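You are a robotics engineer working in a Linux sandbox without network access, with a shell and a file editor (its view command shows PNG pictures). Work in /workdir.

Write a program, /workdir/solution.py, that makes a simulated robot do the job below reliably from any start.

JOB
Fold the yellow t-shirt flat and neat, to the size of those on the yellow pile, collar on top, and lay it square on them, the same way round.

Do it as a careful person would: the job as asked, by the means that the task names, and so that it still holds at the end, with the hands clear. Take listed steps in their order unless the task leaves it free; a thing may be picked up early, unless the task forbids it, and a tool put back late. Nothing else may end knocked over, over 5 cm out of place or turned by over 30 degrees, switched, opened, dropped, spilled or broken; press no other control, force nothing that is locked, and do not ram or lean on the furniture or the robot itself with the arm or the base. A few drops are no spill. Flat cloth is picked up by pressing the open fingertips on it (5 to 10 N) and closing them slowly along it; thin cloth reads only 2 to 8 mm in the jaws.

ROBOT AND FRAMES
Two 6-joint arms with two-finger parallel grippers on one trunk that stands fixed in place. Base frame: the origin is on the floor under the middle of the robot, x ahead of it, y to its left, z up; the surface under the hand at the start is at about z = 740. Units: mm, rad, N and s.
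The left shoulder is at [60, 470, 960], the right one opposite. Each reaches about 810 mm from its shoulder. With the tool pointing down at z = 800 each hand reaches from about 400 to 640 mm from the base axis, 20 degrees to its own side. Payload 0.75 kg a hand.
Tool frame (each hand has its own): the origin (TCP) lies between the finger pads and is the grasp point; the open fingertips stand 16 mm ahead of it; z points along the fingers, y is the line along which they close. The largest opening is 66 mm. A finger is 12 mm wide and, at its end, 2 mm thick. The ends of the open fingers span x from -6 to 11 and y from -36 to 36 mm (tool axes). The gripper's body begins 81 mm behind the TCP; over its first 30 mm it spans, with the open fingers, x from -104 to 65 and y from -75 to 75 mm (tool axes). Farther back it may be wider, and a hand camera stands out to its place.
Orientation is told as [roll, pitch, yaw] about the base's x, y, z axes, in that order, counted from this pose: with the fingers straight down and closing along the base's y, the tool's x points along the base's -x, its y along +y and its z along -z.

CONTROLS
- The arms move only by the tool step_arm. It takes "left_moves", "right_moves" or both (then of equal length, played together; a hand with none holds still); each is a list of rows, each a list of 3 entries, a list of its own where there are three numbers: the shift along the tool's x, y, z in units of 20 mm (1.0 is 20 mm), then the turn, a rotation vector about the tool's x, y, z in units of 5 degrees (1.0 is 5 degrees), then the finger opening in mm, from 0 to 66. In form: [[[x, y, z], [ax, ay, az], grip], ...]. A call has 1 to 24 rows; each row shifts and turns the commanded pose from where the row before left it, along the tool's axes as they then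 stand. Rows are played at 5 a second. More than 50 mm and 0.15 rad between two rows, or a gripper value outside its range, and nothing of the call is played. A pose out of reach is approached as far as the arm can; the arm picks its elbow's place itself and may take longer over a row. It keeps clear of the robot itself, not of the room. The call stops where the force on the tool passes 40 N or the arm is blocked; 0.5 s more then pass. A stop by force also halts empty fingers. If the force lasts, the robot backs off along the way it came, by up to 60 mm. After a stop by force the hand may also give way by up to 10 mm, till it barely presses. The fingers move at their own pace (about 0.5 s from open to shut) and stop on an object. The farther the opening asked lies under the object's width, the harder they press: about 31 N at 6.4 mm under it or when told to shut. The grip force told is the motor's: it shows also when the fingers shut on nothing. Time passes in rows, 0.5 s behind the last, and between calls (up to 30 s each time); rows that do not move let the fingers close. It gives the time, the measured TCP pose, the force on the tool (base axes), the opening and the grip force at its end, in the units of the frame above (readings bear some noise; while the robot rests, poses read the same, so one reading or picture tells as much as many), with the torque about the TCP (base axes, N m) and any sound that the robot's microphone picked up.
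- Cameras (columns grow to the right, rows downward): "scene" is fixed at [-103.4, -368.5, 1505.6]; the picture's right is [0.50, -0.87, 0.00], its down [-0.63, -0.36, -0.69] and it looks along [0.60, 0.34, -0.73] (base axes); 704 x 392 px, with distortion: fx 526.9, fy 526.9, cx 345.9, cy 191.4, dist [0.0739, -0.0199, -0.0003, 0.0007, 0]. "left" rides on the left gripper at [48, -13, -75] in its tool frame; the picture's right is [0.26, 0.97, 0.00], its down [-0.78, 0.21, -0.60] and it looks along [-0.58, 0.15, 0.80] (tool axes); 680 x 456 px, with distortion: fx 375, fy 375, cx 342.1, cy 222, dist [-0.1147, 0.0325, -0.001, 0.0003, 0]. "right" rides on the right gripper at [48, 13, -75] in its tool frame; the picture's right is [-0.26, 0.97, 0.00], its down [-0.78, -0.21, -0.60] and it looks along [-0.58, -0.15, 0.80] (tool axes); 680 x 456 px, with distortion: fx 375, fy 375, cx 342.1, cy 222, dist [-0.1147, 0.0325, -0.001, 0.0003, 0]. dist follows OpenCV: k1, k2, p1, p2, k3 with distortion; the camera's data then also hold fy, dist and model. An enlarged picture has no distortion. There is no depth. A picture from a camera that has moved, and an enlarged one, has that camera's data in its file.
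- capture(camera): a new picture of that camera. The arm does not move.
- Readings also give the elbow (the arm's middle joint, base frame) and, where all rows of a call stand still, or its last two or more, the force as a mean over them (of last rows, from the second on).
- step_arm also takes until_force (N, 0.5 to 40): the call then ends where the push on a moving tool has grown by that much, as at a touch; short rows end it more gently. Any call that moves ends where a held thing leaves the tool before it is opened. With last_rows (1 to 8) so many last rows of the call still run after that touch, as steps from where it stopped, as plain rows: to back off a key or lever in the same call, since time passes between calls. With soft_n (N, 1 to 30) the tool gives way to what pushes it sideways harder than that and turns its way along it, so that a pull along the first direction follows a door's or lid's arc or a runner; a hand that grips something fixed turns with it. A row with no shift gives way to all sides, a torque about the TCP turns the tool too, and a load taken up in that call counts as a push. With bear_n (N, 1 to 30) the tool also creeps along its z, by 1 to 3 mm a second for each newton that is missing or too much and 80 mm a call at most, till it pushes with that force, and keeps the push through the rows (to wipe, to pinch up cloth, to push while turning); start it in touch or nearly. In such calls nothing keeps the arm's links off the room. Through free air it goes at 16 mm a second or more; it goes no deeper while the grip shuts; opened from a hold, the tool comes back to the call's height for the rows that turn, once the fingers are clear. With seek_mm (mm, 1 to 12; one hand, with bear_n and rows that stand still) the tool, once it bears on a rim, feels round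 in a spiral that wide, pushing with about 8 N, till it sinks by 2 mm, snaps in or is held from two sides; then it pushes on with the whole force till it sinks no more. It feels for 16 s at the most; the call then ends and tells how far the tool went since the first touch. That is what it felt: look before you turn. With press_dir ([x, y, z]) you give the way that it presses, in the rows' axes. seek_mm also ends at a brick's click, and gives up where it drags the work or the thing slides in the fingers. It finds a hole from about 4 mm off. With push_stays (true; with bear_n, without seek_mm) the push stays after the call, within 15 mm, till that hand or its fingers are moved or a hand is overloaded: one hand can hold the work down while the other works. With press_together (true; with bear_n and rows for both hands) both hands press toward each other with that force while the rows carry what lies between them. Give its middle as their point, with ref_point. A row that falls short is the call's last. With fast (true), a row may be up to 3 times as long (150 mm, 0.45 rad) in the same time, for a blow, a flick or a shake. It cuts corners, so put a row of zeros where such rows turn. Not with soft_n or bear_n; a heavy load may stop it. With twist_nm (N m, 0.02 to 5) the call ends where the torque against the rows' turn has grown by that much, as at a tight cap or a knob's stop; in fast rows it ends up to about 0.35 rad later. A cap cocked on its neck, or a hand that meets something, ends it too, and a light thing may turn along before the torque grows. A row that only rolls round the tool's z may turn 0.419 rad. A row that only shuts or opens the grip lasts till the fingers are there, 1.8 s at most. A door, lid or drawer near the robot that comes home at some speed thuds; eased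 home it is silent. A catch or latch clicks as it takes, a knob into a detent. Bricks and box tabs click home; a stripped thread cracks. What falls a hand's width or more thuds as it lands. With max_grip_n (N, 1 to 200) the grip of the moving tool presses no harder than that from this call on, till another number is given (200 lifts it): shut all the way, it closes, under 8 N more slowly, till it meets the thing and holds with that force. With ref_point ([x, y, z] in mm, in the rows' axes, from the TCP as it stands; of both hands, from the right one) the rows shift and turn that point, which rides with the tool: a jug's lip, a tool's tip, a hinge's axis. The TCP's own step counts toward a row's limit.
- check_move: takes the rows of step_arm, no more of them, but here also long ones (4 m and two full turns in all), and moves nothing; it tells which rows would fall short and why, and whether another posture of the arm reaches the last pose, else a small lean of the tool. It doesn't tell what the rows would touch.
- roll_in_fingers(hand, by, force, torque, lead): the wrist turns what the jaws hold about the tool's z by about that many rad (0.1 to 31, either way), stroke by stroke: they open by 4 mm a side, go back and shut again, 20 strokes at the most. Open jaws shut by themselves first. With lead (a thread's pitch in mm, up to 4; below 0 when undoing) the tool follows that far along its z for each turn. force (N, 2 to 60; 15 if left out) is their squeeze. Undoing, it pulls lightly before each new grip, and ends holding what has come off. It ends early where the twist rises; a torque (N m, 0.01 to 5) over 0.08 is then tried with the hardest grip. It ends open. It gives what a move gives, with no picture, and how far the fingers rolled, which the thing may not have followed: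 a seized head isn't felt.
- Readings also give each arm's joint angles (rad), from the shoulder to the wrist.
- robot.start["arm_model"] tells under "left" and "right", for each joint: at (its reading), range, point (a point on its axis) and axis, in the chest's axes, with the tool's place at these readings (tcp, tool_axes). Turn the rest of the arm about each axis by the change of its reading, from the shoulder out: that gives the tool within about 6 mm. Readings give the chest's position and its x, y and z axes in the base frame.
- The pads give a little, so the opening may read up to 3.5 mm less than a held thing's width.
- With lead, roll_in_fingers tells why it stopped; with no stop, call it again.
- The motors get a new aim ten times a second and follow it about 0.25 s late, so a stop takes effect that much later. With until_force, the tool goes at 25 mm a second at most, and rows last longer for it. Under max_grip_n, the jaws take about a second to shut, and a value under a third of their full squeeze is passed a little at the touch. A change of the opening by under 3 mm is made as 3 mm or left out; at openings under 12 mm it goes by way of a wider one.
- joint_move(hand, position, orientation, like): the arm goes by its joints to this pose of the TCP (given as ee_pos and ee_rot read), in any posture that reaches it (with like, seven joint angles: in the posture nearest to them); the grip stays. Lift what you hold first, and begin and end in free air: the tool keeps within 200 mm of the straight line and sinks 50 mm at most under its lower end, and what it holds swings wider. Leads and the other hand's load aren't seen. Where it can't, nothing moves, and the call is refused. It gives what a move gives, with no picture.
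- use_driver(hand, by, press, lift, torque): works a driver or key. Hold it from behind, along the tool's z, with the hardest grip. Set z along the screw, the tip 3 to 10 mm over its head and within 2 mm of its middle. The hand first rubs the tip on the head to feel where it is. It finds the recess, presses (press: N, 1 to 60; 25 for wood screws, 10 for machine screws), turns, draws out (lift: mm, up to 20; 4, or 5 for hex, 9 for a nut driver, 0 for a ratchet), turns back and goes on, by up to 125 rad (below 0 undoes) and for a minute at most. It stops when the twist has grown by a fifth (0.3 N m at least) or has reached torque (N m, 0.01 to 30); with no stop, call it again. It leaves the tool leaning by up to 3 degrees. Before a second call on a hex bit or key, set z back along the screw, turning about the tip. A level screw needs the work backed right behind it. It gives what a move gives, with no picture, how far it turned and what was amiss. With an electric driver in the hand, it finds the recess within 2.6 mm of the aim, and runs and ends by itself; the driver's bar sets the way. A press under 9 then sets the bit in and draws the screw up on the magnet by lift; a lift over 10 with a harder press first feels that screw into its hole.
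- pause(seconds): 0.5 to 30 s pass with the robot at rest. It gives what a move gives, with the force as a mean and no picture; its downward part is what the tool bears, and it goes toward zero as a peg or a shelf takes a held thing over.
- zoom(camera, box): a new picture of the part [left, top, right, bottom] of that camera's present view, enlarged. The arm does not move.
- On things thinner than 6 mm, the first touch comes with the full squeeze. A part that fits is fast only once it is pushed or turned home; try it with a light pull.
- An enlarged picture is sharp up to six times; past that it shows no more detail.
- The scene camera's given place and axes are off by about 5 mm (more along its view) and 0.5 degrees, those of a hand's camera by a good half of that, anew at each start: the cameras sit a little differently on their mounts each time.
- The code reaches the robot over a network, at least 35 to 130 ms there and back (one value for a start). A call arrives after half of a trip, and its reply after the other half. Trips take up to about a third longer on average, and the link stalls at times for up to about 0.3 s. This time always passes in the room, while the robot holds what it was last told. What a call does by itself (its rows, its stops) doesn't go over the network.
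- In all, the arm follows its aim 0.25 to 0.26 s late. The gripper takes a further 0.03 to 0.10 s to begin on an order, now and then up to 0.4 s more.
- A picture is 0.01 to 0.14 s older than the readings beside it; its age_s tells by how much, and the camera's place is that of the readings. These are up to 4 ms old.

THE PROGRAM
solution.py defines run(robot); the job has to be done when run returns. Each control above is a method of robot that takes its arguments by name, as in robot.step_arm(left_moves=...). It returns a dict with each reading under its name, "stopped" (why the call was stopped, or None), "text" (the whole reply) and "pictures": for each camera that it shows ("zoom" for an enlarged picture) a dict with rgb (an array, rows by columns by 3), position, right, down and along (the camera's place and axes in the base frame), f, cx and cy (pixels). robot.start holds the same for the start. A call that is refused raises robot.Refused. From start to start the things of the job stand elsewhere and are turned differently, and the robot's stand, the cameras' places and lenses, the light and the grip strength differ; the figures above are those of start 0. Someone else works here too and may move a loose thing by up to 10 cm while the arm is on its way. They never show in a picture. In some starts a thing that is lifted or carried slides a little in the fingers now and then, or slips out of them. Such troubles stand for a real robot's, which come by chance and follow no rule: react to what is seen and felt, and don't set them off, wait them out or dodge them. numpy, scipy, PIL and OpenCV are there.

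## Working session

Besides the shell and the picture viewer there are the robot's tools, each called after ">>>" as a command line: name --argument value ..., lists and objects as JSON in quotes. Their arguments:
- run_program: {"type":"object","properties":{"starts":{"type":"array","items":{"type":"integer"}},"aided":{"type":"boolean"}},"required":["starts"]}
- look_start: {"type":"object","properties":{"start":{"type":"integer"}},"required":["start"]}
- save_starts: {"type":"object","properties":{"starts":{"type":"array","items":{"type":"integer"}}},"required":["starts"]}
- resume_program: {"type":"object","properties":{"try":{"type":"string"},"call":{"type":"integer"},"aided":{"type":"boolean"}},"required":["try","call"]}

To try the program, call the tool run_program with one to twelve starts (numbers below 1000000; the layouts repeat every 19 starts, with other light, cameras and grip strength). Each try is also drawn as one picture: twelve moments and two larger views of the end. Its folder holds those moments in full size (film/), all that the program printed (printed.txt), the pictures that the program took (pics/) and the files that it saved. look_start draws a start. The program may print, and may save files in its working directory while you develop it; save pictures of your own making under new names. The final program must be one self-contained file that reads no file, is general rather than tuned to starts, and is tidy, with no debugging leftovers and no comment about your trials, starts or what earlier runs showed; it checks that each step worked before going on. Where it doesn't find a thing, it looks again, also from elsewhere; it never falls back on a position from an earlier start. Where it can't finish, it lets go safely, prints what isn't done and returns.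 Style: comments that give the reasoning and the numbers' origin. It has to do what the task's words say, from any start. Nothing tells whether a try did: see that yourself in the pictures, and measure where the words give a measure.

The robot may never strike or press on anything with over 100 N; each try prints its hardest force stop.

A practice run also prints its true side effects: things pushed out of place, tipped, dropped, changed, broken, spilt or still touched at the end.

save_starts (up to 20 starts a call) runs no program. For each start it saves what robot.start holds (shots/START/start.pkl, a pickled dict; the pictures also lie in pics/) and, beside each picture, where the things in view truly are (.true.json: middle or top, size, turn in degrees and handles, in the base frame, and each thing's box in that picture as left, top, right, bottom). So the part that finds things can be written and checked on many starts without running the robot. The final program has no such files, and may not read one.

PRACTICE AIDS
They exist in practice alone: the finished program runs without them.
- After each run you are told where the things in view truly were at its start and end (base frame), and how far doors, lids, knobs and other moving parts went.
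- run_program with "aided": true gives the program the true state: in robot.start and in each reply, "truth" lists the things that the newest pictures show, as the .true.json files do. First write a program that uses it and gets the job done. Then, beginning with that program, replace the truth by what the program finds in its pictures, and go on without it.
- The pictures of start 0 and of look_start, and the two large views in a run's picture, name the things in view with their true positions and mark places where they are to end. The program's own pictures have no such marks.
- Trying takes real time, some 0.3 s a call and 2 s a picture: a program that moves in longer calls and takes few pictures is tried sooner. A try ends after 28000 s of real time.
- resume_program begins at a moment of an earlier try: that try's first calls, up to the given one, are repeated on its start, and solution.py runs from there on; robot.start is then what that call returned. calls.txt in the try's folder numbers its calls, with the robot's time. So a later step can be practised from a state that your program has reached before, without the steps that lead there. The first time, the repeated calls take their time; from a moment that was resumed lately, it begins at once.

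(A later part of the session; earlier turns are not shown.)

>>> run_program --starts '[2012,2013,2014,2015,2016,2017,2018,2019,2020,2021,2022,2023]'

```text
start 2012: the program ran to its end; ended at 333 s after 271 calls; force stops 0; side effects: none; picture: runs/059_start2012/film.png
truly, at the start (base frame, mm): yellow t-shirt middle [407.0, -105.0, 762.0], its own corners (two of the hem, then the upper outer ends) [[354.0, -121.0, 743.0], [412.0, -100.0, 742.0], [430.0, -172.0, 741.0], [382.0, 15.0, 742.0]], the middle of its top edge [458.0, -78.0, 742.0], 22% lying open; folded yellow t-shirt middle [495.0, -438.0, 771.0], turned -99.0 degrees; folded yellow t-shirt middle [492.0, -451.0, 750.0], turned -102.0 degrees
truly, at the end (base frame, mm): yellow t-shirt middle [482.0, -435.0, 795.0], its own corners (two of the hem, then the upper outer ends) [[579.0, -437.0, 790.0], [561.0, -497.0, 788.0], [515.0, -422.0, 795.0], [449.0, -451.0, 787.0]], the middle of its top edge [592.0, -429.0, 794.0], 26% lying open; folded yellow t-shirt middle [495.0, -438.0, 771.0], turned -100.0 degrees; folded yellow t-shirt middle [492.0, -451.0, 750.0], turned -102.0 degrees

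start 2013: the program ran to its end; ended at 631 s after 444 calls; force stops 0; side effects: none; picture: runs/059_start2013/film.png
truly, at the start (base frame, mm): yellow t-shirt middle [465.0, -30.0, 762.0], its own corners (two of the hem, then the upper outer ends) [[410.0, -31.0, 743.0], [472.0, -27.0, 742.0], [471.0, -100.0, 741.0], [472.0, 93.0, 742.0]], the middle of its top edge [522.0, -17.0, 742.0], 22% lying open; folded yellow t-shirt middle [503.0, -366.0, 771.0], turned -78.0 degrees; folded yellow t-shirt middle [505.0, -368.0, 750.0], turned -80.0 degrees
truly, at the end (base frame, mm): yellow t-shirt middle [495.0, -369.0, 794.0], its own corners (two of the hem, then the upper outer ends) [[601.0, -321.0, 792.0], [591.0, -377.0, 787.0], [518.0, -331.0, 795.0], [490.0, -414.0, 790.0]], the middle of its top edge [582.0, -318.0, 797.0], 26% lying open; folded yellow t-shirt middle [503.0, -366.0, 771.0], turned -78.0 degrees; folded yellow t-shirt middle [505.0, -368.0, 750.0], turned -80.0 degrees
truly, parts that move: fourth bench drawer slides from 0 (shut) to 360 (open) mm: 0 at the start, 0 to 0 on the way, 0 at the end

start 2014: the program ran to its end; ended at 468 s after 365 calls; force stops 0; side effects: none; picture: runs/059_start2014/film.png
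truly, at the start (base frame, mm): yellow t-shirt middle [341.0, -113.0, 762.0], its own corners (two of the hem, then the upper outer ends) [[285.0, -116.0, 743.0], [347.0, -109.0, 742.0], [348.0, -183.0, 741.0], [342.0, 10.0, 742.0]], the middle of its top edge [396.0, -98.0, 742.0], 22% lying open; folded yellow t-shirt middle [367.0, -454.0, 771.0], turned -87.0 degrees
truly, at the end (base frame, mm): yellow t-shirt middle [359.0, -454.0, 794.0], its own corners (two of the hem, then the upper outer ends) [[470.0, -414.0, 794.0], [468.0, -481.0, 788.0], [395.0, -438.0, 796.0], [346.0, -492.0, 797.0]], the middle of its top edge [450.0, -429.0, 797.0], 26% lying open; carton leaflet middle [689.0, 550.0, 1001.0], turned -90.0 degrees; folded yellow t-shirt middle [367.0, -461.0, 750.0], turned -90.0 degrees
truly, parts that move: fourth bench drawer slides from 0 (shut) to 360 (open) mm: 0 at the start, 0 to 0 on the way, 0 at the end

start 2015: the program ran to its end; ended at 350 s after 291 calls; force stops 0; side effects: none; picture: runs/059_start2015/film.png
truly, at the start (base frame, mm): yellow t-shirt middle [435.0, -70.0, 762.0], its own corners (two of the hem, then the upper outer ends) [[385.0, -95.0, 743.0], [439.0, -64.0, 742.0], [469.0, -131.0, 741.0], [389.0, 44.0, 741.0]], the middle of its top edge [480.0, -34.0, 742.0], 22% lying open; folded yellow t-shirt middle [511.0, -392.0, 771.0], turned -117.0 degrees; folded yellow t-shirt middle [504.0, -394.0, 750.0], turned -120.0 degrees
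truly, at the end (base frame, mm): yellow t-shirt middle [499.0, -392.0, 793.0], its own corners (two of the hem, then the upper outer ends) [[594.0, -402.0, 796.0], [563.0, -460.0, 788.0], [550.0, -386.0, 796.0], [482.0, -403.0, 786.0]], the middle of its top edge [602.0, -420.0, 785.0], 28% lying open; folded yellow t-shirt middle [511.0, -393.0, 771.0], turned -117.0 degrees; folded yellow t-shirt middle [504.0, -394.0, 750.0], turned -120.0 degrees
truly, parts that move: fourth bench drawer slides from 0 (shut) to 360 (open) mm: 0 at the start, 0 to 0 on the way, 0 at the end

start 2016: the program ran to its end; ended at 631 s after 456 calls; force stops 0; side effects: none; picture: runs/059_start2016/film.png
truly, at the start (base frame, mm): yellow t-shirt middle [464.0, -106.0, 762.0], its own corners (two of the hem, then the upper outer ends) [[418.0, -136.0, 743.0], [467.0, -100.0, 742.0], [505.0, -163.0, 741.0], [404.0, 2.0, 742.0]], the middle of its top edge [505.0, -65.0, 742.0], 22% lying open; folded yellow t-shirt middle [388.0, -379.0, 771.0], turned -83.0 degrees; folded yellow t-shirt middle [390.0, -384.0, 750.0], turned -86.0 degrees
truly, at the end (base frame, mm): yellow t-shirt middle [378.0, -378.0, 794.0], its own corners (two of the hem, then the upper outer ends) [[478.0, -331.0, 791.0], [466.0, -393.0, 787.0], [407.0, -359.0, 798.0], [359.0, -404.0, 795.0]], the middle of its top edge [483.0, -337.0, 796.0], 27% lying open; folded yellow t-shirt middle [388.0, -379.0, 771.0], turned -83.0 degrees; folded yellow t-shirt middle [390.0, -384.0, 750.0], turned -86.0 degrees
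truly, parts that move: fourth bench drawer slides from 0 (shut) to 360 (open) mm: 0 at the start, 0 to 0 on the way, 0 at the end
Looking again: stopped in row 4 (right hand): the held thing left the tool; the commanded pose is now the measured one.

start 2017: the program ran to its end; ended at 391 s after 292 calls; force stops 0; side effects: none; picture: runs/059_start2017/film.png
truly, at the start (base frame, mm): yellow t-shirt middle [363.0, -165.0, 762.0], its own corners (two of the hem, then the upper outer ends) [[325.0, -205.0, 743.0], [365.0, -158.0, 742.0], [417.0, -210.0, 741.0], [280.0, -75.0, 742.0]], the middle of its top edge [393.0, -115.0, 742.0], 22% lying open; folded yellow t-shirt middle [459.0, -454.0, 771.0], turned -123.0 degrees; folded yellow t-shirt middle [452.0, -456.0, 750.0], turned -126.0 degrees
truly, at the end (base frame, mm): yellow t-shirt middle [450.0, -449.0, 795.0], its own corners (two of the hem, then the upper outer ends) [[535.0, -493.0, 791.0], [497.0, -548.0, 789.0], [480.0, -434.0, 797.0], [427.0, -455.0, 786.0]], the middle of its top edge [546.0, -498.0, 787.0], 26% lying open; folded yellow t-shirt middle [460.0, -457.0, 771.0], turned -123.0 degrees; folded yellow t-shirt middle [452.0, -456.0, 750.0], turned -126.0 degrees; carton leaflet middle [739.0, 500.0, 1001.0], turned -90.0 degrees
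truly, parts that move: fourth bench drawer slides from 0 (shut) to 360 (open) mm: 0 at the start, 0 to 0 on the way, 0 at the end

start 2018: the program ran to its end; ended at 359 s after 284 calls; force stops 0; side effects: none; picture: runs/059_start2018/film.png
truly, at the start (base frame, mm): yellow t-shirt middle [336.0, -91.0, 762.0], its own corners (two of the hem, then the upper outer ends) [[282.0, -101.0, 743.0], [342.0, -87.0, 742.0], [353.0, -159.0, 741.0], [322.0, 31.0, 742.0]], the middle of its top edge [389.0, -69.0, 742.0], 22% lying open; folded yellow t-shirt middle [344.0, -503.0, 771.0], turned -70.0 degrees
truly, at the end (base frame, mm): yellow t-shirt middle [332.0, -506.0, 794.0], its own corners (two of the hem, then the upper outer ends) [[420.0, -424.0, 792.0], [427.0, -471.0, 787.0], [348.0, -473.0, 796.0], [305.0, -526.0, 796.0]], the middle of its top edge [422.0, -463.0, 792.0], 28% lying open; folded yellow t-shirt middle [343.0, -503.0, 771.0], turned -70.0 degrees; folded yellow t-shirt middle [346.0, -510.0, 750.0], turned -72.0 degrees
truly, parts that move: fourth bench drawer slides from 0 (shut) to 360 (open) mm: 0 at the start, 0 to 0 on the way, 0 at the end

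start 2019: the program ran to its end; ended at 337 s after 267 calls; force stops 0; side effects: none; picture: runs/059_start2019/film.png
truly, at the start (base frame, mm): yellow t-shirt middle [458.0, -106.0, 762.0], its own corners (two of the hem, then the upper outer ends) [[420.0, -146.0, 743.0], [460.0, -99.0, 742.0], [512.0, -152.0, 741.0], [375.0, -15.0, 742.0]], the middle of its top edge [488.0, -57.0, 742.0], 22% lying open; folded yellow t-shirt middle [522.0, -367.0, 771.0], turned -103.0 degrees; folded yellow t-shirt middle [518.0, -378.0, 750.0], turned -106.0 degrees
truly, at the end (base frame, mm): yellow t-shirt middle [509.0, -368.0, 796.0], its own corners (two of the hem, then the upper outer ends) [[618.0, -360.0, 791.0], [589.0, -418.0, 788.0], [539.0, -358.0, 788.0], [465.0, -373.0, 795.0]], the middle of its top edge [612.0, -375.0, 796.0], 26% lying open; folded yellow t-shirt middle [522.0, -367.0, 771.0], turned -103.0 degrees

start 2020: the program ran to its end; ended at 384 s after 314 calls; force stops 0; side effects: none; picture: runs/059_start2020/film.png
truly, at the start (base frame, mm): yellow t-shirt middle [345.0, -165.0, 762.0], its own corners (two of the hem, then the upper outer ends) [[308.0, -206.0, 743.0], [346.0, -158.0, 742.0], [400.0, -208.0, 741.0], [258.0, -77.0, 742.0]], the middle of its top edge [372.0, -114.0, 742.0], 22% lying open; folded yellow t-shirt middle [487.0, -441.0, 771.0], turned -118.0 degrees; folded yellow t-shirt middle [480.0, -443.0, 750.0], turned -120.0 degrees
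truly, at the end (base frame, mm): yellow t-shirt middle [474.0, -440.0, 794.0], its own corners (two of the hem, then the upper outer ends) [[585.0, -439.0, 789.0], [541.0, -516.0, 787.0], [517.0, -431.0, 797.0], [432.0, -458.0, 795.0]], the middle of its top edge [575.0, -473.0, 786.0], 27% lying open; folded yellow t-shirt middle [488.0, -441.0, 771.0], turned -118.0 degrees; folded yellow t-shirt middle [480.0, -443.0, 750.0], turned -120.0 degrees; carton leaflet middle [739.0, 500.0, 1001.0], turned -90.0 degrees
truly, parts that move: fourth bench drawer slides from 0 (shut) to 360 (open) mm: 0 at the start, 0 to 0 on the way, 0 at the end

start 2021: the program ran to its end; ended at 396 s after 338 calls; force stops 0; side effects: none; picture: runs/059_start2021/film.png
truly, at the start (base frame, mm): yellow t-shirt middle [384.0, -96.0, 762.0], its own corners (two of the hem, then the upper outer ends) [[337.0, -125.0, 743.0], [387.0, -90.0, 742.0], [424.0, -154.0, 741.0], [327.0, 13.0, 742.0]], the middle of its top edge [425.0, -56.0, 742.0], 22% lying open; folded yellow t-shirt middle [462.0, -498.0, 771.0], turned -109.0 degrees; folded yellow t-shirt middle [457.0, -504.0, 750.0], turned -112.0 degrees
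truly, at the end (base frame, mm): yellow t-shirt middle [451.0, -494.0, 797.0], its own corners (two of the hem, then the upper outer ends) [[557.0, -492.0, 783.0], [536.0, -556.0, 783.0], [498.0, -450.0, 806.0], [428.0, -502.0, 792.0]], the middle of its top edge [544.0, -534.0, 790.0], 24% lying open; folded yellow t-shirt middle [463.0, -499.0, 771.0], turned -109.0 degrees; carton leaflet middle [739.0, 500.0, 1001.0], turned -90.0 degrees; folded yellow t-shirt middle [457.0, -504.0, 750.0], turned -112.0 degrees
truly, parts that move: fourth bench drawer slides from 0 (shut) to 360 (open) mm: 0 at the start, 0 to 0 on the way, 0 at the end
Looking again: the pinch has not taken all layers.

start 2022: the program ran to its end; ended at 540 s after 426 calls; force stops 0; side effects: none; picture: runs/059_start2022/film.png
truly, at the start (base frame, mm): yellow t-shirt middle [367.0, -153.0, 762.0], its own corners (two of the hem, then the upper outer ends) [[312.0, -158.0, 743.0], [373.0, -149.0, 742.0], [377.0, -223.0, 741.0], [365.0, -30.0, 742.0]], the middle of its top edge [422.0, -136.0, 742.0], 22% lying open; folded yellow t-shirt middle [360.0, -464.0, 771.0], turned -116.0 degrees; folded yellow t-shirt middle [353.0, -466.0, 750.0], turned -119.0 degrees
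truly, at the end (base frame, mm): yellow t-shirt middle [349.0, -461.0, 794.0], its own corners (two of the hem, then the upper outer ends) [[466.0, -464.0, 793.0], [419.0, -533.0, 788.0], [378.0, -451.0, 792.0], [338.0, -454.0, 789.0]], the middle of its top edge [451.0, -475.0, 792.0], 27% lying open; folded yellow t-shirt middle [360.0, -464.0, 771.0], turned -116.0 degrees; folded yellow t-shirt middle [353.0, -466.0, 750.0], turned -119.0 degrees
truly, parts that move: fourth bench drawer slides from 0 (shut) to 360 (open) mm: 0 at the start, 0 to 0 on the way, 0 at the end

start 2023: the program ran to its end; ended at 410 s after 327 calls; force stops 0; side effects: none; picture: runs/059_start2023/film.png
truly, at the start (base frame, mm): yellow t-shirt middle [301.0, -127.0, 762.0], its own corners (two of the hem, then the upper outer ends) [[256.0, -160.0, 743.0], [304.0, -120.0, 742.0], [345.0, -181.0, 741.0], [234.0, -23.0, 742.0]], the middle of its top edge [339.0, -83.0, 742.0], 22% lying open; folded yellow t-shirt middle [369.0, -387.0, 771.0], turned -79.0 degrees; folded yellow t-shirt middle [371.0, -389.0, 750.0], turned -81.0 degrees
truly, at the end (base frame, mm): yellow t-shirt middle [362.0, -390.0, 794.0], its own corners (two of the hem, then the upper outer ends) [[456.0, -341.0, 791.0], [457.0, -410.0, 788.0], [392.0, -366.0, 787.0], [334.0, -416.0, 801.0]], the middle of its top edge [465.0, -347.0, 793.0], 27% lying open; folded yellow t-shirt middle [369.0, -387.0, 771.0], turned -79.0 degrees; carton leaflet middle [689.0, 550.0, 1001.0], turned -90.0 degrees; folded yellow t-shirt middle [371.0, -389.0, 750.0], turned -81.0 degrees
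truly, parts that move: fourth bench drawer slides from 0 (shut) to 360 (open) mm: 0 at the start, 0 to 0 on the way, 0 at the end
```

```bash
cd /workdir; python3 dev/meas.py all 059_start | cut -d' ' -f1,2,6-; python3 dev/meas.py last 059_start >/dev/null
```

```text
2012 263 size [226. 194.] off [ 0. -8.] turn 4 miss 18 bulge 3 lump 13 H [28. 40.] print [-1.  7.] 
2012 288 size [222. 190.] off [-3.  1.] turn -1 miss 6 bulge 3 lump 11 H [26. 38.] print [-3. 14.] 
2013 264 size [177. 265.] off [ 95. 237.] turn 36 miss 301 bulge -1 lump 17 H [-17.   0.] print [nan nan] the packet does not lie face up
2013 442 size [221. 194.] off [ 3. -7.] turn -5 miss 20 bulge 4 lump 8 H [25. 32.] print [-7.  2.] 
2013 467 size [215. 200.] off [0. 1.] turn -3 miss 12 bulge 8 lump 10 H [24. 34.] print [-5.  5.] 
2014 319 size [221. 199.] off [  7. -12.] turn -7 miss 30 bulge 4 lump 15 H [25. 38.] print [-9. -7.] 
2014 341 size [220. 196.] off [ 8. -4.] turn -5 miss 21 bulge 4 lump 13 H [25. 37.] print [-9. -2.] 
2014 363 size [220. 194.] off [ 9. -2.] turn -5 miss 20 bulge 3 lump 11 H [27. 37.] print [-9.  1.] 
2014 385 size [224. 190.] off [2. 1.] turn 0 miss 3 bulge 3 lump 10 H [25. 35.] print [-20.   3.] 
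2015 260 size [225. 201.] off [  1. -15.] turn -1 miss 22 bulge 5 lump 15 H [26. 40.] print [-2.  2.] 
2015 283 size [220. 203.] off [-1. -7.] turn 1 miss 16 bulge 3 lump 10 H [24. 33.] print [2. 4.] 
2015 307 size [220. 203.] off [ 0. -3.] turn 0 miss 11 bulge 2 lump 8 H [24. 32.] print [2. 7.] 
2016 429 size [219. 198.] off [ 1. -8.] turn -1 miss 14 bulge 3 lump 16 H [26. 41.] print [-3. -6.] 
2016 452 size [221. 199.] off [ 1. -7.] turn -2 miss 14 bulge 4 lump 8 H [24. 32.] print [-5. -3.] 
2016 476 size [222. 203.] off [-2.  2.] turn 2 miss 14 bulge 6 lump 10 H [24. 33.] print [-2. -1.] 
2017 289 size [219. 188.] off [ 2. -4.] turn -1 miss 7 bulge 7 lump 19 H [28. 46.] print [6. 2.] 
2017 310 size [217. 189.] off [-0. -4.] turn 0 miss 4 bulge 8 lump 9 H [28. 37.] print [6. 6.] 
2018 278 size [218. 200.] off [ 1. -1.] turn 1 miss 8 bulge 2 lump 16 H [25. 39.] print [-10. -13.] 
2018 303 size [219. 198.] off [-1.  0.] turn 1 miss 7 bulge 2 lump 9 H [23. 31.] print [-11.  -7.] 
2019 260 size [219. 191.] off [ 1. -8.] turn 0 miss 8 bulge 3 lump 17 H [31. 47.] print [ 4. -1.] 
2019 284 size [217. 191.] off [-2. -6.] turn 1 miss 8 bulge 3 lump 6 H [30. 37.] print [3. 2.] 
2020 260 size [221. 208.] off [ -2. -13.] turn 3 miss 27 bulge 5 lump 11 H [27. 37.] print [ 1. -3.] 
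2020 284 size [220. 205.] off [ -4. -10.] turn 4 miss 25 bulge 4 lump 9 H [26. 35.] print [2. 1.] 
2020 307 size [219. 203.] off [-2. -6.] turn 2 miss 16 bulge 4 lump 8 H [26. 33.] print [3. 4.] 
2020 330 size [220. 202.] off [-1. -6.] turn 2 miss 15 bulge 4 lump 9 H [26. 34.] print [4. 8.] 
2021 291 size [213. 199.] off [ -8. -15.] turn 6 miss 30 bulge 7 lump 16 H [30. 46.] print [ -1. -15.] 
2021 313 size [214. 197.] off [-2. -9.] turn 4 miss 20 bulge 6 lump 9 H [31. 40.] print [  3. -14.] 
2021 335 size [210. 196.] off [-1. -9.] turn 4 miss 19 bulge 6 lump 7 H [31. 38.] print [ 4. -7.] 
2021 357 size [208. 193.] off [-0. -4.] turn 1 miss 10 bulge 6 lump 9 H [31. 40.] print [ 5. -3.] 
2022 353 size [215. 198.] off [0. 3.] turn 3 miss 10 bulge 5 lump 16 H [25. 39.] print [-3. -8.] 
2022 376 size [214. 195.] off [-3.  8.] turn 4 miss 17 bulge 3 lump 14 H [24. 37.] print [-1. -1.] 
2022 399 size [213. 197.] off [-3.  9.] turn 4 miss 17 bulge 5 lump 12 H [26. 36.] print [-1.  3.] 
2022 423 size [215. 194.] off [2. 1.] turn 2 miss 11 bulge 3 lump 14 H [25. 37.] print [-1. -0.] 
2022 445 size [216. 195.] off [2. 2.] turn 2 miss 10 bulge 6 lump 13 H [25. 36.] print [-1.  4.] 
2023 301 size [219. 194.] off [ 5. -2.] turn -2 miss 12 bulge 4 lump 17 H [27. 42.] print [ -5. -15.] 
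2023 324 size [220. 196.] off [ 5. -1.] turn -4 miss 14 bulge 4 lump 12 H [25. 36.] print [ -7. -15.] 
2023 347 size [219. 198.] off [5. 0.] turn -4 miss 15 bulge 5 lump 10 H [25. 34.] print [ -6. -14.] /workdir/dev/meas.py:22: RuntimeWarning: Mean of empty slice.
  print(r.split('start')[-1],n,'pile',pile.size.round(),'size',b.size.round(),'off',pile.local(b.origin).round(),'turn %.0f'%np.degrees(angle_from(pile.up,b.up)),'miss %.0f'%miss,'bulge %.0f'%(max(out[0][6]) if out else -1),'lump %.0f'%C.lump,'H',(np.percentile(C.heights,[50,96])-room.pile_height-5).round(),'print',(b.local(C.red.mean(0))-(b.size[0]/2-144,0)).round(),why)
numpy/_core/_methods.py:136: RuntimeWarning: invalid value encountered in divide
  ret = um.true_divide(
```

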